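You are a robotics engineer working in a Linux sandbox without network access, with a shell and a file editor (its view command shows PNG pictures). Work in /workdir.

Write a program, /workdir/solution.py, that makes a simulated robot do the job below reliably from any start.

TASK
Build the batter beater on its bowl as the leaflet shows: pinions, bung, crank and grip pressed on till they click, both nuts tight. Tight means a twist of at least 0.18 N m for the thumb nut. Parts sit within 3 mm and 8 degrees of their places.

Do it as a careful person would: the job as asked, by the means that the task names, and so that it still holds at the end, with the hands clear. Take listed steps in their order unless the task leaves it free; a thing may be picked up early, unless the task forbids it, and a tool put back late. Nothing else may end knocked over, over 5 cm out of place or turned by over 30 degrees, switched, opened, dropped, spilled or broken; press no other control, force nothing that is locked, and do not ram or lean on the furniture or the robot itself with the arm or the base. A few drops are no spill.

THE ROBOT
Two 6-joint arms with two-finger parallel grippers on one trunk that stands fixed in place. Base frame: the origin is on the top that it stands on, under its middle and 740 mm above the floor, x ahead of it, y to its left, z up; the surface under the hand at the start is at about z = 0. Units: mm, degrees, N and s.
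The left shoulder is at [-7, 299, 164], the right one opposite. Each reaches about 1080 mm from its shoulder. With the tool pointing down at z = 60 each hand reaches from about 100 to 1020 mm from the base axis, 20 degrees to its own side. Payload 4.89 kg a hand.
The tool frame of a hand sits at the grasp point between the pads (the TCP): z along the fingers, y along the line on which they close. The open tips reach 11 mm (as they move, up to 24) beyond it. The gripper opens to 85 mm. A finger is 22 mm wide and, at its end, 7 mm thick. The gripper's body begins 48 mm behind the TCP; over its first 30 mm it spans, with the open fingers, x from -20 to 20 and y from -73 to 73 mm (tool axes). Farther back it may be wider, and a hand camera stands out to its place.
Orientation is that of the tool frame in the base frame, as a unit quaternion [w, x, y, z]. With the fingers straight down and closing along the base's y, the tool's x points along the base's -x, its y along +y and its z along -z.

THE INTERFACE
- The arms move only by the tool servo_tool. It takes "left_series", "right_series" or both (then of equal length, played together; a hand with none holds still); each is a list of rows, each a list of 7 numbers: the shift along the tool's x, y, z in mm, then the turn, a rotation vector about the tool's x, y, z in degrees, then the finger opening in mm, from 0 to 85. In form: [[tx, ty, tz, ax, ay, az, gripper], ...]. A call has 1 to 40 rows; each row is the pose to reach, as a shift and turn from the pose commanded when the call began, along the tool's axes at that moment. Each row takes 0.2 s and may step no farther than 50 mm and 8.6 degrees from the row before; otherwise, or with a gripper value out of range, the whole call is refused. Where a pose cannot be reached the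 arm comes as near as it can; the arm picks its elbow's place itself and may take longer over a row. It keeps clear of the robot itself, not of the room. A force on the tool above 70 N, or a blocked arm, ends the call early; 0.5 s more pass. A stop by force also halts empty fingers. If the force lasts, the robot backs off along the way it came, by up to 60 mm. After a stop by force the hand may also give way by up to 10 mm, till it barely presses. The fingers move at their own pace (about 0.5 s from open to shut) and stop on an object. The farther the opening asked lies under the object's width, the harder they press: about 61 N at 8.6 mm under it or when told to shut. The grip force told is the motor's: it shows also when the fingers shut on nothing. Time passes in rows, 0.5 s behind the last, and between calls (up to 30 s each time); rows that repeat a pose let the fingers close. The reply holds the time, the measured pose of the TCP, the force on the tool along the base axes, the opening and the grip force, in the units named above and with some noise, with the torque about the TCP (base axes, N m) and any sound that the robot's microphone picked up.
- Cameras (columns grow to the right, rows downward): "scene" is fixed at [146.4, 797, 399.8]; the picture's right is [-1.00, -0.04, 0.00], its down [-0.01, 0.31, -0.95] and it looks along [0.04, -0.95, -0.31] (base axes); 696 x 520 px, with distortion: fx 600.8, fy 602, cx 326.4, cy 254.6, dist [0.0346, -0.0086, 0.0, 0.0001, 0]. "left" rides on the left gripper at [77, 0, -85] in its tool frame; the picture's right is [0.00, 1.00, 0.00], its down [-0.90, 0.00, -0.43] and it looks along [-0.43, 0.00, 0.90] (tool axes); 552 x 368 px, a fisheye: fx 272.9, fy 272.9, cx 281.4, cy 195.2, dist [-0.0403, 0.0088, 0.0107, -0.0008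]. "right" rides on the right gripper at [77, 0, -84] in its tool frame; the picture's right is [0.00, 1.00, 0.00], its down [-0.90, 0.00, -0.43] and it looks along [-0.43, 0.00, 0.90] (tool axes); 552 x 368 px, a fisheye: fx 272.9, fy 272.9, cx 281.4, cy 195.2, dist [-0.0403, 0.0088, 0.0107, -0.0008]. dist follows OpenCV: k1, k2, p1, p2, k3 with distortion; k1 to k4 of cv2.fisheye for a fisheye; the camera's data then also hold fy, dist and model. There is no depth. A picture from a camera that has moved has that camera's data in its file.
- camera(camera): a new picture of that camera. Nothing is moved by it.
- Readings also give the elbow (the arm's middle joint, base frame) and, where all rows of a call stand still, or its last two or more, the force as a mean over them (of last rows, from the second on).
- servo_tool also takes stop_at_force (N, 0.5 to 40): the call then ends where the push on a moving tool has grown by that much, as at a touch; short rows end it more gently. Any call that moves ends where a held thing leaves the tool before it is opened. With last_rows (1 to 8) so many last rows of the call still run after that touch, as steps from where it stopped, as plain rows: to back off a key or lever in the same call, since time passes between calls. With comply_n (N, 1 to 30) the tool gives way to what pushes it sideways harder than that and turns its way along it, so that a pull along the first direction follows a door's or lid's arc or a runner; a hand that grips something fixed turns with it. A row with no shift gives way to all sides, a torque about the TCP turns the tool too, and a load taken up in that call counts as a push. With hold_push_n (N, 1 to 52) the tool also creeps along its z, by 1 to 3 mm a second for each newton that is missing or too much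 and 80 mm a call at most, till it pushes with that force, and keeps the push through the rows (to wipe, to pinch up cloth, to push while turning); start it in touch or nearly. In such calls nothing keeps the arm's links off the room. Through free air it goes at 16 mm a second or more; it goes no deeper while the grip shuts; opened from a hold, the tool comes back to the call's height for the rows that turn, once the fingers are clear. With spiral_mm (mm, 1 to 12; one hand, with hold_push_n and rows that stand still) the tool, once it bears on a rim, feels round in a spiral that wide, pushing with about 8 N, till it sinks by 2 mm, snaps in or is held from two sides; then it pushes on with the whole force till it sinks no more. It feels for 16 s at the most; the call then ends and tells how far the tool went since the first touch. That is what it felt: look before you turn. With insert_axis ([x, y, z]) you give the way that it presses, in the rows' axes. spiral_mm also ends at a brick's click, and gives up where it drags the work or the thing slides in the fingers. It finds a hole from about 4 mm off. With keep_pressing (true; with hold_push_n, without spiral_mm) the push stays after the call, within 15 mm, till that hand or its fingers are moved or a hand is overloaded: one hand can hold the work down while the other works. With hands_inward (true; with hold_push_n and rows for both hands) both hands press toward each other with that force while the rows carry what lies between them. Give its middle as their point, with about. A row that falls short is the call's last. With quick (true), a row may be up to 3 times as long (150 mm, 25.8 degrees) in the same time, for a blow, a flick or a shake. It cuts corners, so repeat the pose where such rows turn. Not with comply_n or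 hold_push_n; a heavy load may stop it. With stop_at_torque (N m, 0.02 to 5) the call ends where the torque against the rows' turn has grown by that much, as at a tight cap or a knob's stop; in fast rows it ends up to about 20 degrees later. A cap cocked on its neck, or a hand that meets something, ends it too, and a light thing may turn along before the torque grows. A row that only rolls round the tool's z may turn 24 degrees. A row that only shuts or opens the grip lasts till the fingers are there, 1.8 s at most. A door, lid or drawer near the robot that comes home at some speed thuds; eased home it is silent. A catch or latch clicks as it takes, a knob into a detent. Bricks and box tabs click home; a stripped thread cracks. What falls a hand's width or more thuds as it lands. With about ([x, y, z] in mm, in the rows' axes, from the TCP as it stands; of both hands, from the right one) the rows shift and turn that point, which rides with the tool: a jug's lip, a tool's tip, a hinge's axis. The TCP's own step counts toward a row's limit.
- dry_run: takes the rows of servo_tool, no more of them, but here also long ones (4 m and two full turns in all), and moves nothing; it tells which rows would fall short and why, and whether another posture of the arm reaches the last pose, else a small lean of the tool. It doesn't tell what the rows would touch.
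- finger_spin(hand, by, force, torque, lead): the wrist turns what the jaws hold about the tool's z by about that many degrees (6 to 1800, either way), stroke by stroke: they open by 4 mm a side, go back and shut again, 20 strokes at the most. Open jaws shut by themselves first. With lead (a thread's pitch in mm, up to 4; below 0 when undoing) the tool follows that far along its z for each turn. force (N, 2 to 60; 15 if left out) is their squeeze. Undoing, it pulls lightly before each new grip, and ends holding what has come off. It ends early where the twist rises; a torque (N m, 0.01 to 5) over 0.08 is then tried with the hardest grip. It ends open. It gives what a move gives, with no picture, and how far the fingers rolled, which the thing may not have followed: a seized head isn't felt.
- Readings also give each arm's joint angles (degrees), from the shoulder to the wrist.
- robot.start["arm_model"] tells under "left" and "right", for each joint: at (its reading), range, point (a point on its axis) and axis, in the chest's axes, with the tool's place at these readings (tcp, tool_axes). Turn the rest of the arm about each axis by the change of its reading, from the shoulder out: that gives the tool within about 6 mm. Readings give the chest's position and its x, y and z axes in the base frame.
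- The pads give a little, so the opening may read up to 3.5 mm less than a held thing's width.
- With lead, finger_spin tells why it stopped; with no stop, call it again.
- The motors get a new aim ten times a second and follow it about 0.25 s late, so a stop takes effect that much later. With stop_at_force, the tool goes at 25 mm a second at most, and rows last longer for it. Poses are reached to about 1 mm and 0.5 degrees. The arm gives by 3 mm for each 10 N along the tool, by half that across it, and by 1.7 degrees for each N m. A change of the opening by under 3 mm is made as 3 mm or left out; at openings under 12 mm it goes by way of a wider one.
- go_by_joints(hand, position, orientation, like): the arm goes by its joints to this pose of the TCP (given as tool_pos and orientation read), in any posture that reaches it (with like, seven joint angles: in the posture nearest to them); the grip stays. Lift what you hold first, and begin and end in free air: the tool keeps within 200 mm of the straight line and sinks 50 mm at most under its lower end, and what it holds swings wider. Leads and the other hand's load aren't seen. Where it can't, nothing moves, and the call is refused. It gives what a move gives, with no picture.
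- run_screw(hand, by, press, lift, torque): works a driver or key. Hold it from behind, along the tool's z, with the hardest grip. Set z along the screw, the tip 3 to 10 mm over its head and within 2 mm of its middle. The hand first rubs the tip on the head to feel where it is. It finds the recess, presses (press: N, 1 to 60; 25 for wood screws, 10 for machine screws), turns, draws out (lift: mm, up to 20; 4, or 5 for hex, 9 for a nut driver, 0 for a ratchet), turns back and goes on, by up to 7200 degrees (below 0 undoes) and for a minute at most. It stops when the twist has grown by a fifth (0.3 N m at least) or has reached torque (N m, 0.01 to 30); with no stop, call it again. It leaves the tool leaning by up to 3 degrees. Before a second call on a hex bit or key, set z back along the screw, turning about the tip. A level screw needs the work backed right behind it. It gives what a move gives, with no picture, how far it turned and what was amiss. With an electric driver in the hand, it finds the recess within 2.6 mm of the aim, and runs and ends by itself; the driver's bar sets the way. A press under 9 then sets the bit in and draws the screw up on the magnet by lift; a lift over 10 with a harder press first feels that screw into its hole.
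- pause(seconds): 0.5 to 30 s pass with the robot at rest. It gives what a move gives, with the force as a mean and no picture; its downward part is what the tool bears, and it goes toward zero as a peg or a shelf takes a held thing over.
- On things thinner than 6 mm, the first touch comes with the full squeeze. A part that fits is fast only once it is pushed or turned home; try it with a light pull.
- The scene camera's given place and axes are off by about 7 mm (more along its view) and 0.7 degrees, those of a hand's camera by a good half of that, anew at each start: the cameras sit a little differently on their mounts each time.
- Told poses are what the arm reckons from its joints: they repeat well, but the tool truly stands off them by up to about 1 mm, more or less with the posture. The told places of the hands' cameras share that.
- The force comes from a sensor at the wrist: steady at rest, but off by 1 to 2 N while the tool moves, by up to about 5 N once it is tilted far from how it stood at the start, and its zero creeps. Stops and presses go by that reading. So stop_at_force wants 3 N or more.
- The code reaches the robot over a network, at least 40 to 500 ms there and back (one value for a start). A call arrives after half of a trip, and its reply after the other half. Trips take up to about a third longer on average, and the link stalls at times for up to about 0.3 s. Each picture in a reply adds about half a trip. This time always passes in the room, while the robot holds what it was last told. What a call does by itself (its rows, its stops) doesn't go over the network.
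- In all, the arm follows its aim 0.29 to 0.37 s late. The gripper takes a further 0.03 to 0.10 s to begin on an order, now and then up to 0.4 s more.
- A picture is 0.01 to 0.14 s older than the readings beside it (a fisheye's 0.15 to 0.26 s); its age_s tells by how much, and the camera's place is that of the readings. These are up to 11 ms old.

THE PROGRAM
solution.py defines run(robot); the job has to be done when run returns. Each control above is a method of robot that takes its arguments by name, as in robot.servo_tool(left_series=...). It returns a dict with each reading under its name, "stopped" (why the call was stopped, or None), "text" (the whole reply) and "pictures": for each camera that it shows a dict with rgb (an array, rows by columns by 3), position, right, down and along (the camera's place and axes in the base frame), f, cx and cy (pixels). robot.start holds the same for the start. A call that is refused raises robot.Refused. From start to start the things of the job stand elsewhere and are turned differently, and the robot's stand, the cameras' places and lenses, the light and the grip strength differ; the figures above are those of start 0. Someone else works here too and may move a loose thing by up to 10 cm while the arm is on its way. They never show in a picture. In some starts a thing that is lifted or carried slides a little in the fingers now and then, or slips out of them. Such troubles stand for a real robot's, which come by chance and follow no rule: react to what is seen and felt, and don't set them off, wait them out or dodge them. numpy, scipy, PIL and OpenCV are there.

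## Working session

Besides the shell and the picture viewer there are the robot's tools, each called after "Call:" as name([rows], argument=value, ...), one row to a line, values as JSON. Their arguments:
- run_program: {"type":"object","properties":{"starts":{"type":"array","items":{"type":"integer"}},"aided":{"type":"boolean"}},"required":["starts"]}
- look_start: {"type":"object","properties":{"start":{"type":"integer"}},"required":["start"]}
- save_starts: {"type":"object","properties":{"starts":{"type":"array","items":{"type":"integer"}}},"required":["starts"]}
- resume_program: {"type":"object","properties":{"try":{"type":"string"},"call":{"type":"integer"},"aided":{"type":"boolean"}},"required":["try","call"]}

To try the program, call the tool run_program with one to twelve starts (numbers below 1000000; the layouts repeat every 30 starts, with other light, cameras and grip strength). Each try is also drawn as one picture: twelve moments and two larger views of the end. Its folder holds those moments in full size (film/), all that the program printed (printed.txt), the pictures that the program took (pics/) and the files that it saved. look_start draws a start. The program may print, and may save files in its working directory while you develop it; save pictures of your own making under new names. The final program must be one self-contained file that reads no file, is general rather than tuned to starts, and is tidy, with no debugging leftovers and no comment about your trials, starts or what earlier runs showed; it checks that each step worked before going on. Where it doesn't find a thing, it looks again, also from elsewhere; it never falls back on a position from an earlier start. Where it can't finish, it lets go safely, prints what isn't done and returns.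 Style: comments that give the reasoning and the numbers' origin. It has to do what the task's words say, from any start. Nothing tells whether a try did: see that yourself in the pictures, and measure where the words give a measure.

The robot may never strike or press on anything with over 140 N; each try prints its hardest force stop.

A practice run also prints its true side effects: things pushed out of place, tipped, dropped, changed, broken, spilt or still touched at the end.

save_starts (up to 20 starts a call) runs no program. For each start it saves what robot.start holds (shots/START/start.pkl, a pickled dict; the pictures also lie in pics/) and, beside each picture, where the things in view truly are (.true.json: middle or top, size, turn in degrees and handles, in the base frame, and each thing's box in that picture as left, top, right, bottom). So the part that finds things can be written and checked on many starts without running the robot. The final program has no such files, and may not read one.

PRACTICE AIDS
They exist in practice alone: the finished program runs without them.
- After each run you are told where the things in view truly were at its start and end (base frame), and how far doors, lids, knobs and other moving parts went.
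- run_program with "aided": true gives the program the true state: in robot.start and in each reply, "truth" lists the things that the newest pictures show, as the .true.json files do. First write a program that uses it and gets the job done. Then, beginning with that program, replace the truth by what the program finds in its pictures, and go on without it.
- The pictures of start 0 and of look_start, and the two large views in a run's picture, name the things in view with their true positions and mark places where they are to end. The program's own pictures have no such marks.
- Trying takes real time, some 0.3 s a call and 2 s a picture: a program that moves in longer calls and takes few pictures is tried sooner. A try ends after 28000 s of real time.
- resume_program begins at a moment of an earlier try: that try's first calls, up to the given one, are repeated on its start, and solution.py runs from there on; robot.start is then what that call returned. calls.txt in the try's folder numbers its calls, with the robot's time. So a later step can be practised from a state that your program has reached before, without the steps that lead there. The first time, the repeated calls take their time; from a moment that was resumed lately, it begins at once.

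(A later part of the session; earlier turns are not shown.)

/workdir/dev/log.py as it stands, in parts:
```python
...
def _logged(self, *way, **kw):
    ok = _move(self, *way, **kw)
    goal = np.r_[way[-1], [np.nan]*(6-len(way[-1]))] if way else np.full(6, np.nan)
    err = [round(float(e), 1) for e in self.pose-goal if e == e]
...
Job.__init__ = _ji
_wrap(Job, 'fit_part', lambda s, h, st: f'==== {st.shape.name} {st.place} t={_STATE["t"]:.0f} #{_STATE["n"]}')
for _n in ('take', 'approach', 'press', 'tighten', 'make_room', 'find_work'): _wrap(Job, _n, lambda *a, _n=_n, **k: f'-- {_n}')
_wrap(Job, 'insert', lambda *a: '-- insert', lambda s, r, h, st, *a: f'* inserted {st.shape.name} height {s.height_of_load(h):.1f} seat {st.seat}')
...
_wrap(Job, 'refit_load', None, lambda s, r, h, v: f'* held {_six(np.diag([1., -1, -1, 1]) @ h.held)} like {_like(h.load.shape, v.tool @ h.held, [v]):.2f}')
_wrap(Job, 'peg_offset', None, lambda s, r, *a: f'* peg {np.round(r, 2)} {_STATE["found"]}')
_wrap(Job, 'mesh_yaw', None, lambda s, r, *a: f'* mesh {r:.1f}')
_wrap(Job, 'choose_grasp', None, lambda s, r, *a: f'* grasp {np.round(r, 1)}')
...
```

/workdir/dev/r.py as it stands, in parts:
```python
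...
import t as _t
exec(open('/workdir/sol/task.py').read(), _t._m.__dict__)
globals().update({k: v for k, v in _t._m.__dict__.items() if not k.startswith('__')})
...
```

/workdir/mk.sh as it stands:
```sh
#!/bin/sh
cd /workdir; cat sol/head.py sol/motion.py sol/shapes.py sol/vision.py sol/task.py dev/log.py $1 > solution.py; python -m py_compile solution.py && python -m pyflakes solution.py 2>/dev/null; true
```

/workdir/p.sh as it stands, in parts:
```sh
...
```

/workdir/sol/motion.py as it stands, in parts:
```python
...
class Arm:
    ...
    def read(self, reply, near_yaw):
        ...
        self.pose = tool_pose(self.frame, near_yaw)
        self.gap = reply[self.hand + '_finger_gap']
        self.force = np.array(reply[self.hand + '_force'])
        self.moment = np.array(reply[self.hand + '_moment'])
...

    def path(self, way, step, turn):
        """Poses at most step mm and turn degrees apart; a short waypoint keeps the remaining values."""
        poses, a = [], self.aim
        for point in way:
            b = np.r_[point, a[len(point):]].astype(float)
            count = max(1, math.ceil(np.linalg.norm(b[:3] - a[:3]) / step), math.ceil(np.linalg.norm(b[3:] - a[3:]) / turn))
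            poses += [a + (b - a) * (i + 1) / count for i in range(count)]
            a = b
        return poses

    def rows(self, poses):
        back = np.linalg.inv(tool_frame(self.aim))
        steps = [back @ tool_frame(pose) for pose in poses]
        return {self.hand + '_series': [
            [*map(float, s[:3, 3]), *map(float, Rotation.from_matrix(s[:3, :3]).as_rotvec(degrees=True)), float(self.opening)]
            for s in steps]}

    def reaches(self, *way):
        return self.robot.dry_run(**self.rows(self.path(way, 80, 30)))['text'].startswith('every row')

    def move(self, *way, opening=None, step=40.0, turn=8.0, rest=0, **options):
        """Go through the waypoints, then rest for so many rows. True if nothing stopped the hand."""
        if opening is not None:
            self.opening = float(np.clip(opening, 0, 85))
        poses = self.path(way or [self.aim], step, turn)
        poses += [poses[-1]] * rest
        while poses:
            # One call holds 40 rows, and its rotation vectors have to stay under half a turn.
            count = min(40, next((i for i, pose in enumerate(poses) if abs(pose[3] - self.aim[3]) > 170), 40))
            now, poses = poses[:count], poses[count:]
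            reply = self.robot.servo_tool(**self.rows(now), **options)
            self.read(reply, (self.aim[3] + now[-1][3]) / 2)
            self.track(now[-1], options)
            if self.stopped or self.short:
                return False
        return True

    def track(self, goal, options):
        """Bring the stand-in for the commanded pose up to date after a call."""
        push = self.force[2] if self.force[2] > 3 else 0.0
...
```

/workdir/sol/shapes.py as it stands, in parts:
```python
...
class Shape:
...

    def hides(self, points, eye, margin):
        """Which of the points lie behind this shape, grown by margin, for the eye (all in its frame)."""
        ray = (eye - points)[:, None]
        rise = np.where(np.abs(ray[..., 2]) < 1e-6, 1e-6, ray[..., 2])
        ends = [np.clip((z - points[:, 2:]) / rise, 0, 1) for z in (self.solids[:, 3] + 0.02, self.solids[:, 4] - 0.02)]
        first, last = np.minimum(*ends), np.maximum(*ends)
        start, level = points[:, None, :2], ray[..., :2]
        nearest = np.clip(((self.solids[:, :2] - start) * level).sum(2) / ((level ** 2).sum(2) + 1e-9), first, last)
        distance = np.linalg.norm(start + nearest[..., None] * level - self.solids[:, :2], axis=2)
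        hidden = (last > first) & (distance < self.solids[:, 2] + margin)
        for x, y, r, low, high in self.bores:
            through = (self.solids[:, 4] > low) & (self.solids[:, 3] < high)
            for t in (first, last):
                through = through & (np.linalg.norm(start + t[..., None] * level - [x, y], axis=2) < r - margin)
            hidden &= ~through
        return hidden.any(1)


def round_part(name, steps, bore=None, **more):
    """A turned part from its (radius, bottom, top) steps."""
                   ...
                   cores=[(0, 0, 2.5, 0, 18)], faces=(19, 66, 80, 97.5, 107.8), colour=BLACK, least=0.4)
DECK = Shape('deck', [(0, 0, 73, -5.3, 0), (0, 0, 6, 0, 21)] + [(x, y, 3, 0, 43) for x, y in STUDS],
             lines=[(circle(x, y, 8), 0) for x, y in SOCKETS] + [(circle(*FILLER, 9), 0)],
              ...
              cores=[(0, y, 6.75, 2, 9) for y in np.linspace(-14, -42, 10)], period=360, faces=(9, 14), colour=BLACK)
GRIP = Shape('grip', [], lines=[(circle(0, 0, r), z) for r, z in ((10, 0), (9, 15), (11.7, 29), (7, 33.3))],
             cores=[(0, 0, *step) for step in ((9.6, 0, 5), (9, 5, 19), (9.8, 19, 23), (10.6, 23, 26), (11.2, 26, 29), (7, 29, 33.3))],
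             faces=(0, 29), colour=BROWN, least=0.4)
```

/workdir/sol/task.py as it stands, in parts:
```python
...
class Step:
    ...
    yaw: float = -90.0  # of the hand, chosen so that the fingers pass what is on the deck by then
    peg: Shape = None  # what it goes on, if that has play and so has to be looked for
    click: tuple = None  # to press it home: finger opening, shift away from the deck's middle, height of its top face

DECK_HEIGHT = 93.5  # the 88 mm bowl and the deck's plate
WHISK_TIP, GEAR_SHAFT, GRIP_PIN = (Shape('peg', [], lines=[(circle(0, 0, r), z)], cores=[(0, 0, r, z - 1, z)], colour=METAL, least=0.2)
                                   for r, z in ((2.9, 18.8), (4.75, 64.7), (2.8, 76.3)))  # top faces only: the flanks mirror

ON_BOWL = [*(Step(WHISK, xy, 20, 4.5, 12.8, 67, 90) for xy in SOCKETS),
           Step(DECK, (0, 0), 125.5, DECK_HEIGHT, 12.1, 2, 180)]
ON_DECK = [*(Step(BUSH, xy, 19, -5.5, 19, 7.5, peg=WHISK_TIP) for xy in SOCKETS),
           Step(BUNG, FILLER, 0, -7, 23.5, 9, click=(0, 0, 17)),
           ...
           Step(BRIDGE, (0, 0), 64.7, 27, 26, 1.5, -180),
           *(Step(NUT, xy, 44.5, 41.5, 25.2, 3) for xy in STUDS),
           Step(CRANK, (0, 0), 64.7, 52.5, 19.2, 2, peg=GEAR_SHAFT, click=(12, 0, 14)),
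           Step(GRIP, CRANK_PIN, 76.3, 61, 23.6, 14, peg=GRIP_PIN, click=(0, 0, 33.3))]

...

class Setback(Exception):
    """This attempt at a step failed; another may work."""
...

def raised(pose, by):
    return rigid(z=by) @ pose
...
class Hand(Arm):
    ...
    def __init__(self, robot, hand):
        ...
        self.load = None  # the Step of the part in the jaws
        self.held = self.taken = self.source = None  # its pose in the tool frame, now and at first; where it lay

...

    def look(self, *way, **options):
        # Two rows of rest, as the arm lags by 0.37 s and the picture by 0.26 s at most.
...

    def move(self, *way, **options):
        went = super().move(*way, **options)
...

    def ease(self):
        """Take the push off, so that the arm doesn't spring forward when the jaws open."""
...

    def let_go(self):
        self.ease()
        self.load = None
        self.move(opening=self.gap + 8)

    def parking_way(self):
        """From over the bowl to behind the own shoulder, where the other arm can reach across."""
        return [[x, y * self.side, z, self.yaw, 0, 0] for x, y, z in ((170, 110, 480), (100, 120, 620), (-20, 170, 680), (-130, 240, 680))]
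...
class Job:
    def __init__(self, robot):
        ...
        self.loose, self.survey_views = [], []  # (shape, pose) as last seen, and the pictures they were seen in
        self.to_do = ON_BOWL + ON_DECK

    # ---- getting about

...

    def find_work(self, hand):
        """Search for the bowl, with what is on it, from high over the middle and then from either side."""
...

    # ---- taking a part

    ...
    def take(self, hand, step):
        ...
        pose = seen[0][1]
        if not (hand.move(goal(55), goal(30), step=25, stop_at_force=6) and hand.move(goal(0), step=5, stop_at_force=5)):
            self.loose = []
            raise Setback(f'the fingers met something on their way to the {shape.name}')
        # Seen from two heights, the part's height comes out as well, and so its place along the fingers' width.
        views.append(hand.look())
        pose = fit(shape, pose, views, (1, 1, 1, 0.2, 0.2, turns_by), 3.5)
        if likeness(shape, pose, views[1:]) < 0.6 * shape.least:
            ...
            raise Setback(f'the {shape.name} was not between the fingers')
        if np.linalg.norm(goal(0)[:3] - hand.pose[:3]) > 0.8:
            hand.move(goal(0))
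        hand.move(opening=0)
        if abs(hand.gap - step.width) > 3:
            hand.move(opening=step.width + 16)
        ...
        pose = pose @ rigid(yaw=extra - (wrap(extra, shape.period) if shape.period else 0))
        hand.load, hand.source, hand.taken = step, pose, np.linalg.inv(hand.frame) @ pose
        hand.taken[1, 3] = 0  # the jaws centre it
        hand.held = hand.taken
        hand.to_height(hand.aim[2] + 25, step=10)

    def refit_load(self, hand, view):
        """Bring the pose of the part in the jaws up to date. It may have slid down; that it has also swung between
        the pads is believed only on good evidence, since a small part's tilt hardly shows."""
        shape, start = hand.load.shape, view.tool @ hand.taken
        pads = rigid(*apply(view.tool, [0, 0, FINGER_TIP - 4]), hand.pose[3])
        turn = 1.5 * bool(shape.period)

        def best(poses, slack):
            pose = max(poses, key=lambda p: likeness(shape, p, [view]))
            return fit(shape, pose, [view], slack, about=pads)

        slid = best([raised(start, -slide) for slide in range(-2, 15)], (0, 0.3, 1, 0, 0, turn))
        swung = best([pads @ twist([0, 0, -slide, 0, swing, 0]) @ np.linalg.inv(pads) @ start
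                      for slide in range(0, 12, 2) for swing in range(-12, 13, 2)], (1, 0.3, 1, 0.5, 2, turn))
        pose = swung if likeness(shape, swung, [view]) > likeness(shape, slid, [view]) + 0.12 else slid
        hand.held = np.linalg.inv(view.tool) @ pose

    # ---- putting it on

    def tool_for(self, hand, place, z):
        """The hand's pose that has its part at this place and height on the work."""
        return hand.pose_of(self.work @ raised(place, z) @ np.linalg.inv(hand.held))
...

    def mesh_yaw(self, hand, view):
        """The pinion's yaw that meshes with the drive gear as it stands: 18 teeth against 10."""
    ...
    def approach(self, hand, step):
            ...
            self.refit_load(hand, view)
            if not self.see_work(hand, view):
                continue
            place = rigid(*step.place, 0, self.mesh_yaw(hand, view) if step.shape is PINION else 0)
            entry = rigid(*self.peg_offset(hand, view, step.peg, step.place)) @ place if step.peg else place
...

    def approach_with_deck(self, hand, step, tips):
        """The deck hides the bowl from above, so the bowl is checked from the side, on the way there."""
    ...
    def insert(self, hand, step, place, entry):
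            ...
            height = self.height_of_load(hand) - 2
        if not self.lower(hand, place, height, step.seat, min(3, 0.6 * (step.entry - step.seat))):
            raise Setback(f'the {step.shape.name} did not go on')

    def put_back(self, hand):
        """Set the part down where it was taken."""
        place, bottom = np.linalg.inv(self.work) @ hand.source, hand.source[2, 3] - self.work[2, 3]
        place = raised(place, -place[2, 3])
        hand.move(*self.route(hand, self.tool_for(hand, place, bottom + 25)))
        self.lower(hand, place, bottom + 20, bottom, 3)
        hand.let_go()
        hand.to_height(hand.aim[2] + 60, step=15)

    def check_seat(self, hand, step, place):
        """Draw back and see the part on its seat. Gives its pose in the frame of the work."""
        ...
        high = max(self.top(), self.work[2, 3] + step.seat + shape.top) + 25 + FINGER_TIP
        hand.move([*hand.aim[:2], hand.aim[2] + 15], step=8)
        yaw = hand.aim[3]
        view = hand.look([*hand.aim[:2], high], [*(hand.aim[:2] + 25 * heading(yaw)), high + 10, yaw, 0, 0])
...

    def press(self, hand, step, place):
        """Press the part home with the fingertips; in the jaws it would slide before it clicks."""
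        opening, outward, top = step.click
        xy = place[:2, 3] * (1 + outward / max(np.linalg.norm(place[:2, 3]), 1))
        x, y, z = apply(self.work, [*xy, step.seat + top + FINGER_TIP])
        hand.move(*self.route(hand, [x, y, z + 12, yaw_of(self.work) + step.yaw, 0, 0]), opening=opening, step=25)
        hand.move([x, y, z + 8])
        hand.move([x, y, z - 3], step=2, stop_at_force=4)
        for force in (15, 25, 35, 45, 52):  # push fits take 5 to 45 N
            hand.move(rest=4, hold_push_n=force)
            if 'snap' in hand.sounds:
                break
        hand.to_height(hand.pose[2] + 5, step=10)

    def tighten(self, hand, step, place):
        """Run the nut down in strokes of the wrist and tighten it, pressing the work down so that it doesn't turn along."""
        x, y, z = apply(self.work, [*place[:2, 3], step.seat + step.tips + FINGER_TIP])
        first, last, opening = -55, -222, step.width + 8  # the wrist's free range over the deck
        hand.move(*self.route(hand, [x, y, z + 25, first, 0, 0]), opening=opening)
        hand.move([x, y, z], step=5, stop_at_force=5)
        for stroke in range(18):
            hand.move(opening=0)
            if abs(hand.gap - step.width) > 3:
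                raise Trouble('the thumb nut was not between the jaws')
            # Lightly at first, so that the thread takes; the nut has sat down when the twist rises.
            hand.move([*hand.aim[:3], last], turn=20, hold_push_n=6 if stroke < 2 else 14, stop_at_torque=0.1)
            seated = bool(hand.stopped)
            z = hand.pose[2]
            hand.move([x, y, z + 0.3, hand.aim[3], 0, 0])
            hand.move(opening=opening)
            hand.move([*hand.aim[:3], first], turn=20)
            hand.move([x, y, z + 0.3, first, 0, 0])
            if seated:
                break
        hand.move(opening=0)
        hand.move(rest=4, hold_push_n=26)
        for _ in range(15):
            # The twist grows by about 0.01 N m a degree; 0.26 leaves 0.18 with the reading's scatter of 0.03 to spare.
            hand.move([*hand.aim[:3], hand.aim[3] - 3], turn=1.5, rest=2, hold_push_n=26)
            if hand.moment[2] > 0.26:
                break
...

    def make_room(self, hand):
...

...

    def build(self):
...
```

```bash
cd /workdir && python - <<'E'
s=open('sol/shapes.py').read()
a=s.index("    def hides(self"); b=s.index("def round_part")
s=s[:a]+'''    def hides(self, points, eye, margin):
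        """Which of the points lie behind this shape, grown by margin, for the eye (all in its frame)."""
        start, axes = points[:, :2] @ [1, 1j], self.solids[:, :2] @ [1, 1j]
        level, rise = complex(*eye[:2]) - start + 1e-9, eye[2] - points[:, 2] + 1e-9
        along = (axes - start[:, None]) / level[:, None]  # real part: where on its way to the eye a ray passes an axis
        ray, solid = np.nonzero(np.abs(along.imag) < (self.solids[:, 2] + margin) / np.abs(level)[:, None])
        _, _, radius, low, high = self.solids[solid].T
        first, last = np.sort(np.clip((np.stack([low + 0.02, high - 0.02]) - points[ray, 2]) / rise[ray], 0, 1), 0)
        passes = along[ray, solid]
        hit = (last > first) & (np.abs((np.clip(passes.real, first, last) - passes) * level[ray]) < radius + margin)
        ray, low, high = ray[hit], low[hit], high[hit]
        ends, blocked = start[ray] + np.stack([first[hit], last[hit]]) * level[ray], np.ones(len(ray), bool)
        for x, y, r, bottom, top in self.bores:
            blocked &= (high <= bottom) | (low >= top) | (np.abs(ends - complex(x, y)).max(0) >= r - margin)
        return np.bincount(ray[blocked], minlength=len(points)) > 0


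'''+s[b:]
open('/tmp/old_shapes.py','w').write(open('sol/shapes.py').read())
open('sol/shapes.py','w').write(s)
E
./p.sh <<'E'
old=open('/tmp/old_shapes.py').read(); a=old.index("    def hides(self"); b=old.index("def round_part")
import textwrap; ns={'np':np}; exec(textwrap.dedent(old[a:b]),ns)
v=rv(26,4,111); eye=apply(np.linalg.inv(v.work),v.frame[:3,3])
for m in (-0.15,0.5):
    t=time.process_time(); A=ns['hides'](v.model,v.model.points,eye,m); t1=time.process_time(); B=v.model.hides(v.model.points,eye,m); t2=time.process_time()
    print(A.sum(),B.sum(),(A!=B).sum(),t1-t,t2-t1)
# grip rings
sets=[(4,(109,110),rigid(185.3,-188.4,10)),(14,(121,122),rigid(185,-238,10))]
for s,ns_,P in sets:
    V=[rv(26,s,n) for n in ns_]
    P=fit(GRIP,P,V,(1.5,1.5,0,0,0,0),3.5); print(s,six(P),likeness(GRIP,P,V))
    V+= [rv(26,14,123),rv(26,14,124)] if s==14 else []
    for r0,z0 in ((10,0),(9,15),(11.7,29),(7,33.3)):
        res=[]
        for r in np.arange(r0-1,r0+1.01,0.1):
            for z in np.arange(z0-(3 if z0 else 0),z0+(3 if z0 else 0)+.01,0.25):
                S=Shape('x',[],lines=[(circle(0,0,r),z)],cores=[(0,0,min(r,9)-0.3,0,max(z,5) if z0 else 25)]+([(0,0,11,23,29)] if z0<20 else []))
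                res.append((likeness(S,P,V[:2]),round(r,2),z))
        res.sort(reverse=True); print(r0,z0,[(round(float(a),2),float(b),float(c)) for a,b,c in res[:4]])
E
```

```text
1768 1768 0 0.147850806 0.016541695999999995
2099 2099 0 0.23945622199999994 0.013561354999999997
4 [ 184.81 -188.45   10.      0.      0.      0.  ] 0.6586639
10 0 [(0.65, 9.7, 0.0), (0.65, 9.6, 0.0), (0.63, 9.9, 0.0), (0.63, 9.5, 0.0)]
9 15 [(0.51, 10.0, 15.5), (0.51, 10.0, 15.75), (0.51, 9.9, 15.75), (0.51, 9.9, 15.5)]
11.7 29 [(0.68, 11.6, 29.25), (0.68, 11.6, 29.0), (0.67, 11.5, 28.75), (0.67, 11.5, 29.0)]
7 33.3 [(0.6, 6.9, 33.3), (0.6, 7.0, 33.3), (0.6, 7.0, 33.55), (0.6, 6.9, 33.55)]
14 [ 185.45 -238.54   10.      0.      0.      0.  ] 0.63778305
10 0 [(0.6, 9.5, 0.0), (0.59, 9.3, 0.0), (0.59, 9.4, 0.0), (0.59, 9.6, 0.0)]
9 15 [(0.5, 10.0, 15.25), (0.49, 10.0, 15.5), (0.48, 9.9, 15.25), (0.48, 9.9, 15.0)]
11.7 29 [(0.72, 11.5, 29.0), (0.72, 11.5, 28.75), (0.72, 11.8, 29.5), (0.72, 11.8, 29.25)]
7 33.3 [(0.55, 7.0, 33.05), (0.55, 7.0, 33.3), (0.55, 7.1, 33.05), (0.55, 7.2, 33.05)]
```

```bash
cd /workdir && python - <<'E'
s=open('sol/shapes.py').read()
s=s.replace("((10, 0), (9, 15), (11.7, 29), (7, 33.3))","((9.7, 0), (9.9, 15.4), (11.6, 29), (7, 33.3))")
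s=s.replace("((9.6, 0, 5), (9, 5, 19), (9.8, 19, 23), (10.6, 23, 26), (11.2, 26, 29), (7, 29, 33.3))","((9.5, 0, 19), (10.2, 19, 23), (11.2, 23, 29), (7, 29, 33.3))")
open('sol/shapes.py','w').write(s)
E
./p.sh <<'E'
taken=np.linalg.inv(rv(26,4,110).tool@rigid(z=0))
for s,ns in ((4,range(111,117)),(14,(123,124))):
  for n in ns:
    v=rv(26,s,n); yaw=tool_pose(v.tool,-135)[3]
    start=v.tool@np.array([[1,0,0,0],[0,-1,0,0],[0,0,-1,38.1],[0,0,0,1.]])
    pads=rigid(*apply(v.tool,[0,0,20]),yaw)
    t=time.process_time()
    c=[pads@twist([dx,0,-dz,0,0,0])@np.linalg.inv(pads)@start for dx in np.arange(-9,9.1,1.5) for dz in np.arange(-3,14,1.5)]
    P=max(c,key=lambda p:likeness(GRIP,p,[v]))
    out=[]
    for slack in ((2,.3,2,0,0,0),(2,.3,2,.5,3,0)):
        Q=fit(GRIP,P,[v],slack,about=pads); out.append((six(np.linalg.inv(pads)@Q@np.linalg.inv(start)@pads),round(float(likeness(GRIP,Q,[v])),2)))
    print(s,n,*out,round(time.process_time()-t,2))
    C=v.work@rigid(z=52.5); oth=[v.load]
    C=max((C@rigid(yaw=y) for y in np.arange(-10,10.1,1)),key=lambda p:likeness(CRANK,p,[v],oth))
    for slack in ((.3,.3,0.7,2,2,2),):
        Q=fit(CRANK,C,[v],slack,2.5,oth); R=np.linalg.inv(v.work)@Q
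        pin=apply(R,[*CRANK_PIN,23.8]); f=find(GRIP_PIN,[v],[v.work[2,3]+pin[2]-1],around(v.work@rigid(*pin[:2]),4),oth,4)
        print('     crank',six(R),round(float(likeness(CRANK,Q,[v],oth)),2),'pin',pin,'ring',[(round(float(a),2),(np.linalg.inv(v.work)@p)[:2,3]) for a,p in f])
E
grep "lined" runs/026_start14/log.txt | tail -3;  grep -A4 "#76[0-2] " runs/026_start4/log.txt | cut -c1-150 | head -8
```

```text
4 111 (array([10.97, -0.06, -3.05,  0.  , -0.  ,  0.  ]), 0.69) (array([10.89, -0.05, -2.94, -0.05, -0.2 ,  0.  ]), 0.7) 0.07
     crank [ 0.24 -0.08 53.08  2.04  0.92 -0.23] 0.57 pin [  0.42 -49.2   75.14] ring [(0.39, array([  0.26, -47.92]))]
4 112 (array([10.85, -0.07, -3.29,  0.  , -0.  ,  0.  ]), 0.64) (array([10.81, -0.07, -3.23, -0.05, -0.13, -0.  ]), 0.64) 0.06
     crank [ 0.32  0.27 52.85  1.31 -0.73  1.81] 0.6 pin [  1.55 -48.54  75.55] ring []
4 113 (array([10.56, -0.11, -3.  ,  0.  ,  0.  ,  0.  ]), 0.64) (array([10.62, -0.11, -3.07,  0.  ,  0.13,  0.  ]), 0.64) 0.06
     crank [-0.25 -0.03 52.58  1.09 -0.4   3.47] 0.62 pin [  2.52 -48.69  75.47] ring [(0.45, array([  2.12, -47.34]))]
4 114 (array([10.56, -0.02, -2.86, -0.  ,  0.  ,  0.  ]), 0.66) (array([10.62, -0.03, -2.93, -0.06,  0.08,  0.  ]), 0.66) 0.07
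     crank [ 0.08  0.06 53.36  0.55  0.41  3.17] 0.56 pin [  2.93 -48.39  76.68] ring []
4 115 (array([10.04, -0.06, -1.82, -0.  , -0.  ,  0.  ]), 0.58) (array([11.12, -0.08, -3.06, -0.13,  1.74, -0.  ]), 0.64) 0.07
     crank [-0.3   0.63 52.06  0.23 -0.93 10.44] 0.33 pin [  8.08 -47.    75.74] ring [(0.35, array([  9.91, -44.9 ]))]
4 116 (array([10.07,  0.09, -1.75, -0.  , -0.  ,  0.  ]), 0.56) (array([11.22,  0.09, -2.99, -0.15,  1.9 ,  0.  ]), 0.65) 0.07
     crank [ 0.32  0.09 52.56  2.25 -1.79 11.15] 0.58 pin [  9.03 -48.27  74.59] ring [(0.25, array([ 10.93, -47.65]))]
14 123 (array([-0.62,  0.62,  0.95, -0.  ,  0.  , -0.  ]), 0.66) (array([-0.56,  0.64,  0.86,  0.1 ,  0.3 , -0.  ]), 0.65) 0.07
     crank [ 0.05 -0.12 53.37 -0.43 -0.05  0.93] 0.62 pin [  0.81 -48.23  77.54] ring [(0.38, array([  0.6 , -46.35]))]
14 124 (array([-0.8 ,  0.2 ,  1.19, -0.  ,  0.  , -0.  ]), 0.61) (array([-0.79,  0.21,  1.17,  0.05,  0.08, -0.  ]), 0.61) 0.07
     crank [ 0.28  0.07 53.02 -0.75 -0.92  0.85] 0.6 pin [  0.61 -47.91  77.45] ring []
  lined [  1.36 -47.48] miss [ 0.85 -0.2 ] z 76.8
  lined [  0.3  -45.98] miss [-0.14  0.04] z 76.5
  lined [  0.05 -47.96] miss [0.2  0.18] z 77.9
  l 1430s #760 [159.1, -7.2, 212.3, -103.1, 0.3, -0.4] err [-0.0, 0.6, -0.3, 0.3, 0.1, -0.2] F [-0.2, -0.1, 0.0] Mz -0.01 gap 23.2 47.6 {'stop_at_forc
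  l 1431s #761 [159.1, -7.3, 212.6, -103.1, 1.0, 0.5] err [-0.0, 0.5, -0.0, 0.3, 0.0, 0.2] F [-0.5, -0.2, 0.1] Mz 0.0 gap 23.2 47.6   
  lined [  2.65 -48.02] miss [ 0.29 -0.07] z 81.7
  l 1434s #762 [159.0, -7.9, 195.9, -103.1, 1.0, 0.5] err [-0.1, -0.1, 7.0] F [-0.5, -0.4, 1.3] Mz 0.0 gap 23.2 47.6 {'stop_at_force': 4} {'stopped in
  l 1435s #763 [158.4, -7.1, 197.7, -103.1, 0.4, -0.3] err [-0.5, 0.3, -0.2, 0.3, 0.1, -0.1] F [0.0, -0.4, 0.6] Mz -0.01 gap 23.2 47.7 {'stop_at_force
  l 1436s #764 [158.9, -6.9, 197.7, -103.1, 0.6, 0.8] err [-0.0, 0.5, -0.2, 0.3, 0.2, -0.1] F [-0.6, -0.3, 0.3] Mz 0.0 gap 23.2 47.2   
  lined [  2.34 -47.74] miss [0.48 0.26] z 67.0
  l 1438s #765 [158.7, -7.9, 196.1, -103.1, 0.6, 0.8] err [-0.2, -0.5, 7.0] F [-0.8, -0.8, 0.9] Mz -0.01 gap 23.2 48.2 {'stop_at_force': 4} {'stopped 
```

```bash
cd /workdir && cp -r sol /tmp/sol_026 && python - <<'E'
s=open('sol/motion.py').read()
a=s.index("    def path(self"); b=s.index("    def track(")
s=s[:a]+'''    def path(self, way, step, turn):
        """Poses, each with its opening, at most step mm and turn degrees apart. A short waypoint keeps the remaining
        values; a bare number is a new opening, made while the hand stands still."""
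        poses, a = [], np.r_[self.aim, self.opening]
        for point in way:
            b = np.r_[a[:6], point] if np.isscalar(point) else np.r_[point, a[len(point):]]
            count = max(1, math.ceil(np.linalg.norm(b[:3] - a[:3]) / step), math.ceil(np.linalg.norm(b[3:6] - a[3:6]) / turn))
            poses += [a + (b - a) * (i + 1) / count for i in range(count)]
            a = b
        return poses

    def rows(self, poses):
        back = np.linalg.inv(tool_frame(self.aim))
        steps = [back @ tool_frame(pose) for pose in poses]
        return {self.hand + '_series': [
            [*s[:3, 3].tolist(), *Rotation.from_matrix(s[:3, :3]).as_rotvec(degrees=True).tolist(), float(np.clip(pose[6], 0, 85))]
            for s, pose in zip(steps, poses)]}

    def reaches(self, *way):
        return self.robot.dry_run(**self.rows(self.path(way, 80, 30)))['text'].startswith('every row')

    def move(self, *way, opening=None, step=40.0, turn=8.0, rest=0, **options):
        """Go through the waypoints, then rest for so many rows. True if nothing stopped the hand."""
        self.opening = self.opening if opening is None else opening
        poses = self.path(way or [self.aim], step, turn)
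        poses += [poses[-1]] * rest
        while poses:
            # One call holds 40 rows, and its rotation vectors have to stay under half a turn.
            count = min(40, next((i for i, pose in enumerate(poses) if abs(pose[3] - self.aim[3]) > 170), 40))
            now, poses = poses[:count], poses[count:]
            reply = self.robot.servo_tool(**self.rows(now), **options)
            self.opening = now[-1][6]
            self.read(reply, (self.aim[3] + now[-1][3]) / 2)
            self.track(now[-1][:6], options)
            if self.stopped or self.short:
                return False
        return True

'''+s[b:]
s=s.replace("""        self.gap = reply[self.hand + '_finger_gap']
""","""        self.gap, self.squeeze = reply[self.hand + '_finger_gap'], reply[self.hand + '_gripper_force']
""")
open('sol/motion.py','w').write(s)

s=open('sol/task.py').read()
def rep(old,new,cnt=1):
    global s
    assert s.count(old)==cnt,(s.count(old),old)
    s=s.replace(old,new)
def between(a,b,new):
    global s
    i=s.index(a); j=s.index(b,i); s=s[:i]+new+s[j:]
rep("    peg: Shape = None  # what it goes on, if that has play and so has to be looked for\n","")
between("WHISK_TIP, GEAR_SHAFT","ON_BOWL =",'''NUT_PITCH, NUT_TRAVEL = 1.0, 6.0  # M6 studs; the nut goes 6 mm from the thread's start to the bridge

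''')
rep(", peg=WHISK_TIP","",2); rep(", peg=GEAR_SHAFT",""); rep(", peg=GRIP_PIN","")
rep("Step(NUT, xy, 44.5, 41.5, 25.2, 3)","Step(NUT, xy, 44.5, 41.5, 25.2, 4)")
between("    def look(self, *way","    def move(self, *way",'''    def view(self):
        return View(self.robot.camera(camera=self.hand)['pictures'][self.hand], self.mount, self.frame, self.gap)

    def look(self, *way, **options):
        self.move(*way, rest=SETTLE, **options)
        return self.view()

''')
between("    def ease(self)","    def parking_way",'''    def let_go(self):
        """Take the push off, so that the arm doesn't spring forward; then open the jaws and draw them clear."""
        self.load, (x, y, z) = None, self.aim[:3]
        eased = [[x, y, self.pose[2] + 0.3]] * 3 if self.force[2] > 3 else []
        self.move(*eased, self.gap + 8, [x, y, max(z, self.pose[2]) + 15], step=8)

''')
rep('''class Setback(Exception):''','''SETTLE = 2  # rows of rest before a picture: the arm lags by 0.37 s and the picture by 0.26 s at most


class Setback(Exception):''')
rep("self.held = self.taken = self.source = None  # its pose in the tool frame, now and at first; where it lay","self.held = self.source = None  # its pose in the tool frame, and where it lay")
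between("    def find_work(self","    # ---- taking a part",'''    def search_work(self, hand, view, xy):
        model = self.model()
        seen = find(model, [view], [DECK_HEIGHT * (self.base is DECK) + model.bottom], around(rigid(*xy), 150), hand.loads(), 2)
        return any(self.refit_work(hand, view, pose) for _, pose in seen)

    def find_work(self, hand):
        """Search for the bowl, with what is on it, from high over the middle and then from either side."""
        for offset in ((0, 0), (0, 70), (0, -70), (70, 0)):
            xy = np.add(MIDDLE, offset)
            if self.search_work(hand, self.look_at(hand, xy, self.top() + 70 + hand.hang()), xy):
                return
        raise Trouble('the bowl was not found')

    def see_work(self, hand, view):
        """Bring the pose of the work up to date. False if it has moved, so that the hand isn't where it should be."""
        before = self.work
        if not (self.refit_work(hand, view, before) or self.search_work(hand, view, before[:2, 3])):
            self.find_work(hand)
            return False
        return apart(before, self.work) < 4 and abs(wrap(yaw_of(before) - yaw_of(self.work))) < 4

    def whisk_lean(self, hand, view, socket):
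        """How far a whisk's tip stands from the axis of its socket, in the frame of the work."""
        pose = self.work @ rigid(*socket, DECK_HEIGHT * (self.base is BOWL))
        seen = find(WHISK_TIP, [view], [pose[2, 3] + WHISK_TIP.bottom], around(pose, 6), hand.loads(), 4)
        return (np.linalg.inv(pose) @ seen[0][1])[:2, 3] if seen else np.zeros(2)

    def turned_part(self, hand, view, shape, span, slack):
        """The pose on the work of a built part that may have turned on its shaft by up to span degrees."""
        pose, others = self.work @ next(pose for kind, pose in self.built if kind is shape), hand.loads()
        pose = max((pose @ rigid(yaw=yaw) for yaw in np.arange(-span, span, 1.5)), key=lambda p: likeness(shape, p, [view], others))
        return np.linalg.inv(self.work) @ fit(shape, pose, [view], slack, others=others)

''')
rep('''        if not (hand.move(goal(55), goal(30), step=25, stop_at_force=6) and hand.move(goal(0), step=5, stop_at_force=5)):
''','''        if not hand.move(goal(60), goal(0), step=5, rest=SETTLE, stop_at_force=5):
''')
rep("        views.append(hand.look())\n","        views.append(hand.view())\n")
rep('''        if np.linalg.norm(goal(0)[:3] - hand.pose[:3]) > 0.8:
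            hand.move(goal(0))
        hand.move(opening=0)
''','''        hand.move(*[goal(0)] * 3 * (np.linalg.norm(goal(0)[:3] - hand.pose[:3]) > 0.8), 0)
''')
rep('''        hand.load, hand.source, hand.taken = step, pose, np.linalg.inv(hand.frame) @ pose
        hand.taken[1, 3] = 0  # the jaws centre it
        hand.held = hand.taken
''','''        hand.load, hand.source, hand.held = step, pose, np.linalg.inv(hand.frame) @ pose
        hand.held[1, 3] = 0  # the jaws centre it
''')
between("    def refit_load(self","    # ---- putting it on",'''    def refit_load(self, hand, view):
        """Bring the pose of the part in the jaws up to date. It can slide and swing between the pads, but one picture
        hardly tells such moves apart, so each freer kind of move has to match it clearly better."""
        shape, start = hand.load.shape, view.tool @ hand.held
        pads = view.tool @ rigid(z=FINGER_TIP - 4)
        turn = 1.5 * bool(shape.period)

        def best(acrosses, downs, swings, slack, handicap):
            poses = [pads @ twist([across, 0, down, 0, swing, 0]) @ np.linalg.inv(pads) @ start
                     for across in acrosses for down in downs for swing in swings]
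            pose = fit(shape, max(poses, key=lambda p: likeness(shape, p, [view])), [view], slack, about=pads)
            return likeness(shape, pose, [view]) - handicap, pose

        _, pose = max(best([0], [0], [0], (0, 0.3, 0.4, 0, 0, turn), 0),
                      best([0], range(-8, 15), [0], (0, 0.3, 1, 0, 0, turn), 0.03),
                      best(range(-12, 13, 2), range(-6, 15, 2), [0], (1.5, 0.3, 1.5, 0, 0, turn), 0.1),
                      best(range(-9, 10, 3), range(0, 13, 3), range(-15, 16, 3), (1.5, 0.3, 1.5, 0.5, 2, turn), 0.15),
                      key=lambda option: option[0])
        hand.held = np.linalg.inv(view.tool) @ pose

''')
between("    def mesh_yaw(self","    def approach_with_deck",'''    def target(self, hand, view, step):
        """The part's place on the work, and its place for entering: they differ where the peg has play."""
        place = entry = rigid(*step.place)
        if step.shape is BUSH:
            entry = rigid(*self.whisk_lean(hand, view, step.place)) @ place
        elif step.shape is PINION:
            # It meshes with the drive gear as that stands: 18 teeth against 10.
            gear = self.turned_part(hand, view, GEAR, 10, (0.3, 0.3, 0.3, 0, 0, 2))
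            place = entry = rigid(*self.whisk_lean(hand, view, step.place)) @ place @ rigid(yaw=-1.8 * wrap(yaw_of(gear), GEAR.period))
        elif step.shape is GRIP:
            crank = self.turned_part(hand, view, CRANK, 30, (0.3, 0.3, 0.7, 1.5, 1.5, 2))
            place = entry = rigid(*apply(crank, [*CRANK_PIN, CRANK.top])[:2])
        return place, entry

    def approach(self, hand, step):
        """Bring the part to 5 mm over its entry. Gives what target gives."""
        for _ in range(4):
            over = self.top() + 25 - step.shape.bottom - self.work[2, 3]
            view = hand.look(*self.route(hand, self.tool_for(hand, rigid(*step.place), over)))
            self.refit_load(hand, view)
            if not self.see_work(hand, view):
                continue
            place, entry = self.target(hand, view, step)
            view = hand.look(self.tool_for(hand, entry, over - 5), self.tool_for(hand, entry, step.entry + 5), step=5, stop_at_force=5)
            self.refit_load(hand, view)
            if self.see_work(hand, view):
                return place, entry
        raise Setback('the work did not stand still')

''')
rep('''        if not self.lower(hand, place, height, step.seat, min(3, 0.6 * (step.entry - step.seat))):
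''','''        # Until it is pressed, a part that clicks stays up to 4 mm over its seat.
        if not self.lower(hand, place, height, step.seat, min(5.5 if step.click else 3, 0.6 * (step.entry - step.seat))):
''')
rep('''        hand.let_go()
        hand.to_height(hand.aim[2] + 60, step=15)
''','''        hand.let_go()
        hand.to_height(hand.aim[2] + 45, step=15)
        self.loose.append((shape, hand.source))
''')
rep('''        place, bottom = np.linalg.inv(self.work) @ hand.source, hand.source[2, 3] - self.work[2, 3]
''','''        shape, place, bottom = hand.load.shape, np.linalg.inv(self.work) @ hand.source, hand.source[2, 3] - self.work[2, 3]
''')
rep("        hand.move([*hand.aim[:2], hand.aim[2] + 15], step=8)\n","")
between("    def press(self","    def make_room",'''    def press(self, hand, step, place):
        """Press the part home with the fingertips; in the jaws it would slide before it clicks."""
        opening, outward, top = step.click
        xy = place[:2, 3] * (1 + outward / max(np.linalg.norm(place[:2, 3]), 1))
        x, y, z = apply(self.work, [*xy, step.seat + top + FINGER_TIP])
        hand.move(*self.route(hand, [x, y, z + 12, yaw_of(self.work) + step.yaw, 0, 0]), opening=opening, step=25)
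        if not hand.move([x, y, z + 7], [x, y, z - 3], step=2, stop_at_force=4) and hand.pose[2] < z + 6:
            for force in (20, 35, 45, 52):  # push fits take 5 to 45 N
                if 'snap' not in hand.sounds:
                    hand.move(rest=4, hold_push_n=force)
        hand.to_height(hand.pose[2] + 5, step=10)
        if 'snap' not in hand.sounds:
            raise Setback(f'the {step.shape.name} did not click')

    def wring(self, hand):
        """Tighten the nut that has sat down. The twist grows by 0.011 N m a degree till the whole bowl turns along, at
        about 0.015 N m for each N that presses it down; the pads hold a press of up to half their squeeze."""
        press = float(np.clip(0.4 * hand.squeeze, 15, 22))
        hand.move(rest=4, hold_push_n=press)
        twists = [0.0]
        while len(twists) < 14 and max(twists) < 0.28 and sum(value > 0.18 for value in twists) < 4:
            hand.move([*hand.aim[:3], hand.aim[3] - 4], turn=2, rest=2, hold_push_n=press)
            twists.append(hand.moment[2])
        return max(twists) > 0.23 or sum(value > 0.2 for value in twists) > 2  # one reading scatters by 0.02

    def tighten(self, hand, step, place):
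        """Run the nut down in strokes of the wrist and tighten it."""
        x, y, z = apply(self.work, [*place[:2, 3], step.seat + step.tips + FINGER_TIP])
        first, last, opening = -55, -222, step.width + 8  # the wrist's free range over the deck
        hand.move(*self.route(hand, [x, y, z + 20, first, 0, 0]), opening=opening)
        if not hand.move([x, y, z], step=5, stop_at_force=5):
            raise Setback('the fingers met something on their way to the thumb nut')
        seated = False
        while self.screwed < NUT_TRAVEL + 3:
            down = [x, y, z - min(self.screwed, NUT_TRAVEL)]
            hand.move([*hand.aim[:2], down[2]], opening, [*down, hand.aim[3], 0, 0], *[[*down, first]] * 2, 0, turn=20)
            if abs(hand.gap - step.width) > 3:
                hand.let_go()
                raise Setback('the thumb nut was not between the jaws')
            if seated and self.wring(hand):
                hand.let_go()
                self.built[-1] = NUT, raised(place, step.seat - NUT_TRAVEL)
                return
            # A stop by torque comes 0.25 s late, so the last turn is made slowly.
            seated = not hand.move([*hand.aim[:3], last], turn=20 if self.screwed < NUT_TRAVEL - 0.7 else 8, hold_push_n=7, stop_at_torque=0.1)
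            self.screwed += NUT_PITCH * (first - hand.pose[3]) / 360
        hand.let_go()
        raise Trouble('a thumb nut did not come tight')

''')
between("    def fit_part(self","    def build(self",'''    def put_on(self, hand, step):
        """Fetch the part and set it on its seat. Gives its place."""
        if hand.load:
            self.put_back(hand)  # taken anew, it sits in the jaws as it should
        tips = None
        if step.shape is DECK:
            view = self.look_at(hand, self.work[:2, 3] - 50 * heading(yaw_of(self.work) + step.yaw), 190, yaw_of(self.work) + step.yaw, opening=60)
            self.see_work(hand, view)
            tips = np.mean([self.whisk_lean(hand, view, xy) for xy in SOCKETS], 0)
        self.take(hand, step)
        hand.sounds.clear()
        place = rigid(*step.place)
        try:
            place, entry = self.approach(hand, step) if tips is None else self.approach_with_deck(hand, step, tips)
            self.insert(hand, step, place, entry)
        except Slipped:
            if apart(hand.frame, self.work @ place) > 10:
                raise
            # From just over its place it may well have dropped onto its seat.
        hand.let_go()
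        self.check_seat(hand, step, place)
        return place

    def fasten(self, hand, step, place):
        try:
            if step.shape is NUT:
                self.tighten(hand, step, place)
            elif step.click and 'snap' not in hand.sounds:
                self.press(hand, step, place)
        except Setback:
            self.see_work(hand, self.look_at(hand, self.work[:2, 3], self.top() + 70))
            raise

    def do(self, hand, steps):
        for step in steps:
            place, self.screwed = persist(6, self.put_on, hand, step), 0.0
            persist(3, self.fasten, hand, step, place)
            self.to_do = self.to_do[1:]

''')
rep('''        if not self.see_work(hand, view):
            self.put_back(hand)
            raise Setback('the bowl has moved')''','''        if not self.see_work(hand, view):
            raise Setback('the bowl has moved')''')
rep('''def raised(pose, by):''','''def persist(attempts, action, *arguments):
    for left in reversed(range(attempts)):
        try:
            return action(*arguments)
        except Setback as setback:
            if not left:
                raise Trouble(setback) from None
            print(f'Trying again: {setback}.')


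def raised(pose, by):''')
rep('''        self.to_do = ON_BOWL + ON_DECK
''','''        self.to_do = ON_BOWL + ON_DECK
        self.screwed = 0.0  # how far the present nut has been run down
''')
open('sol/task.py','w').write(s)

s=open('sol/shapes.py').read()
rep("DECK = Shape('deck'","""WHISK_TIP = Shape('whisk tip', [], lines=[(circle(0, 0, 2.9), 18.8)], cores=[(0, 0, 2.9, 17.8, 18.8)], colour=METAL,
                  least=0.2)  # in the deck's frame, and only its top face, since its flanks mirror
DECK = Shape('deck'""")
open('sol/shapes.py','w').write(s)

s=open('dev/log.py').read()
rep("_wrap(Job, 'fit_part',","_wrap(Job, 'put_on',")
rep("'make_room', 'find_work')","'make_room', 'find_work', 'wring', 'put_back', 'search_work')")
rep("'peg_offset'","'whisk_lean'")
rep("_wrap(Job, 'mesh_yaw', None, lambda s, r, *a: f'* mesh {r:.1f}')","_wrap(Job, 'turned_part', None, lambda s, r, *a: f'* turned {_six(r)}')\n_wrap(Job, 'wring', None, lambda s, r, *a: f'* wrung {r}')")
rep("    goal = np.r_[way[-1],","    way = [w for w in way if not np.isscalar(w)]\n    goal = np.r_[way[-1],")
open('dev/log.py','w').write(s)
E
./mk.sh && python -c "import solution" && rm -f log.txt; python -m pyflakes solution.py 2>/dev/null | head
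cat > /tmp/t.py <<'E'
def mk(v):
    j=Job.__new__(Job); j.base=DECK if v.d['base']=='deck' else BOWL; j.work=v.work; j.built=v.built
    h=Hand.__new__(Hand); h.frame=v.tool; h.pose=tool_pose(v.tool,-135); h.load=None
    if v.load:
        h.load=next(s for s in ON_BOWL+ON_DECK if s.shape is v.load[0]); h.held=v.d['held']
    return j,h
E
cat /tmp/t.py >> dev/r.py
./p.sh <<'E'
import os
for s in (4,9,14,16):
    out=[]; T=0
    for n in range(130):
        if not os.path.exists(f'/workdir/runs/026_start{s}/p{n:03d}.pkl'): break
        v=rv(26,s,n)
        if not v.load: prev=None; continue
        j,h=mk(v)
        if prev is not None: h.held=prev
        h0=h.held; t=time.process_time(); j.refit_load(h,v); T+=time.process_time()-t; prev=h.held
        d=six(h.held@np.linalg.inv(h0)); d[:3]=h.held[:3,3]-h0[:3,3]
        if np.abs(d[:5]).max()>0.9: out.append(f'{n} {v.load[0].name} {d.round(1)} {likeness(v.load[0],v.tool@h.held,[v]):.2f}')
    print(s,round(T,1),*out,sep='\n   ')
E
```

```text
4
   11.9
   111 grip [-11.5   0.    3.7   0.   -0.   -0. ] 0.68
9
   12.7
   36 bush [ 0.  -1.   0.4  0.   0.  -0. ] 0.79
   46 bung [-3.  -0.7  4.1  0.   0.   0. ] 0.52
   61 pinion [ 0.  -0.9 -0.   0.   0.  -1.7] 0.48
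   71 post [-0.  -0.  -3.1  0.   0.  -0. ] 0.40
   77 post [-2.7 -0.1  2.4  0.  -0.  -0. ] 0.47
   84 bridge [ 0.  -1.  -0.2  0.   0.   0.4] 0.69
   92 thumb nut [-0.  -0.9 -3.5  0.  -0.   0. ] 0.74
   97 thumb nut [ 0.  -0.9 -1.6 -0.  -0.   0. ] 0.77
14
   11.6
   62 drive gear [-0.   0.2  0.9 -0.  -0.   0.3] 0.36
   107 thumb nut [-0.   0.1 -1.2  0.  -0.   0. ] 0.80
16
   9.5
   48 bung [-0.  -0.2 -0.9 -0.   0.  -0. ] 0.50
```

```bash
cd /workdir && ./p.sh <<'E'
ims=[]
for n in (46,71,77,92):
    v=rv(26,9,n); j,h=mk(v); h0=h.held; j.refit_load(h,v); sh=v.load[0]
    for P in (h0,h.held):
        ims.append(tip(v,half=42,size=380,items=[(sh,v.tool@P)],label=f'{n} {likeness(sh,v.tool@P,[v]):.2f}',gamma=.6,dz=24))
mont(ims,4)
E
grep "^\* held\|^\* inserted" runs/026_start9/log.txt | sed -n '15,44p' | cut -c1-90
```

```text
* inserted bush height -4.8 seat -5.5
* held [0.1, 0.03, -31.47, -0.35, -0.17, -90.0] like 0.42
* held [0.09, 0.79, -32.88, -0.35, -0.17, -90.0] like 0.52
* inserted bung height -5.1 seat -7
* held [-0.19, 0.88, -26.18, -0.15, 0.01, -55.0] like 0.59
* held [-0.19, 0.76, -26.96, -0.15, 0.01, -55.0] like 0.61
* inserted washer height -0.3 seat 0
* held [0.85, 0.81, -43.33, 2.69, 0.59, -89.65] like 0.43
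* held [-0.16, 0.75, -43.57, -0.3, -0.21, -89.43] like 0.42
* inserted drive gear height 9.0 seat 8.7
* held [-0.25, 0.9, -25.86, -0.03, -0.33, -88.37] like 0.48
* held [-0.25, 0.8, -25.62, -0.03, -0.32, -89.29] like 0.58
* inserted pinion height 11.4 seat 8.5
* held [0.07, 0.72, -26.8, 0.03, -0.08, -88.57] like 0.53
* held [0.07, 0.43, -27.8, 0.03, -0.08, -91.01] like 0.32
* inserted pinion height 10.4 seat 8.5
* held [-0.05, 0.1, -31.6, 0.11, -0.05, -0.0] like 0.40
* held [-0.08, 0.47, -31.81, 0.11, -0.05, -0.0] like 0.45
* inserted post height -0.3 seat 0
* held [-0.01, 0.54, -34.96, 0.18, 0.01, -0.0] like 0.25
* held [-0.01, 0.14, -33.35, 0.18, 0.01, -0.0] like 0.40
* inserted post height 0.1 seat 0
* held [-0.31, 0.95, -25.28, 0.08, -0.14, -0.19] like 0.69
* held [-0.31, 0.83, -25.45, 0.08, -0.14, -0.01] like 0.64
* inserted bridge height 28.4 seat 27
* held [0.87, 0.9, -23.85, 5.1, 0.06, -90.0] like 0.74
* held [0.95, 0.86, -24.69, 5.1, 0.06, -90.0] like 0.70
* inserted thumb nut height 41.9 seat 41.5
* held [0.39, 0.85, -25.73, 10.06, 0.0, -90.0] like 0.77
* held [0.33, 0.99, -25.41, 10.06, 0.0, -90.0] like 0.76
```

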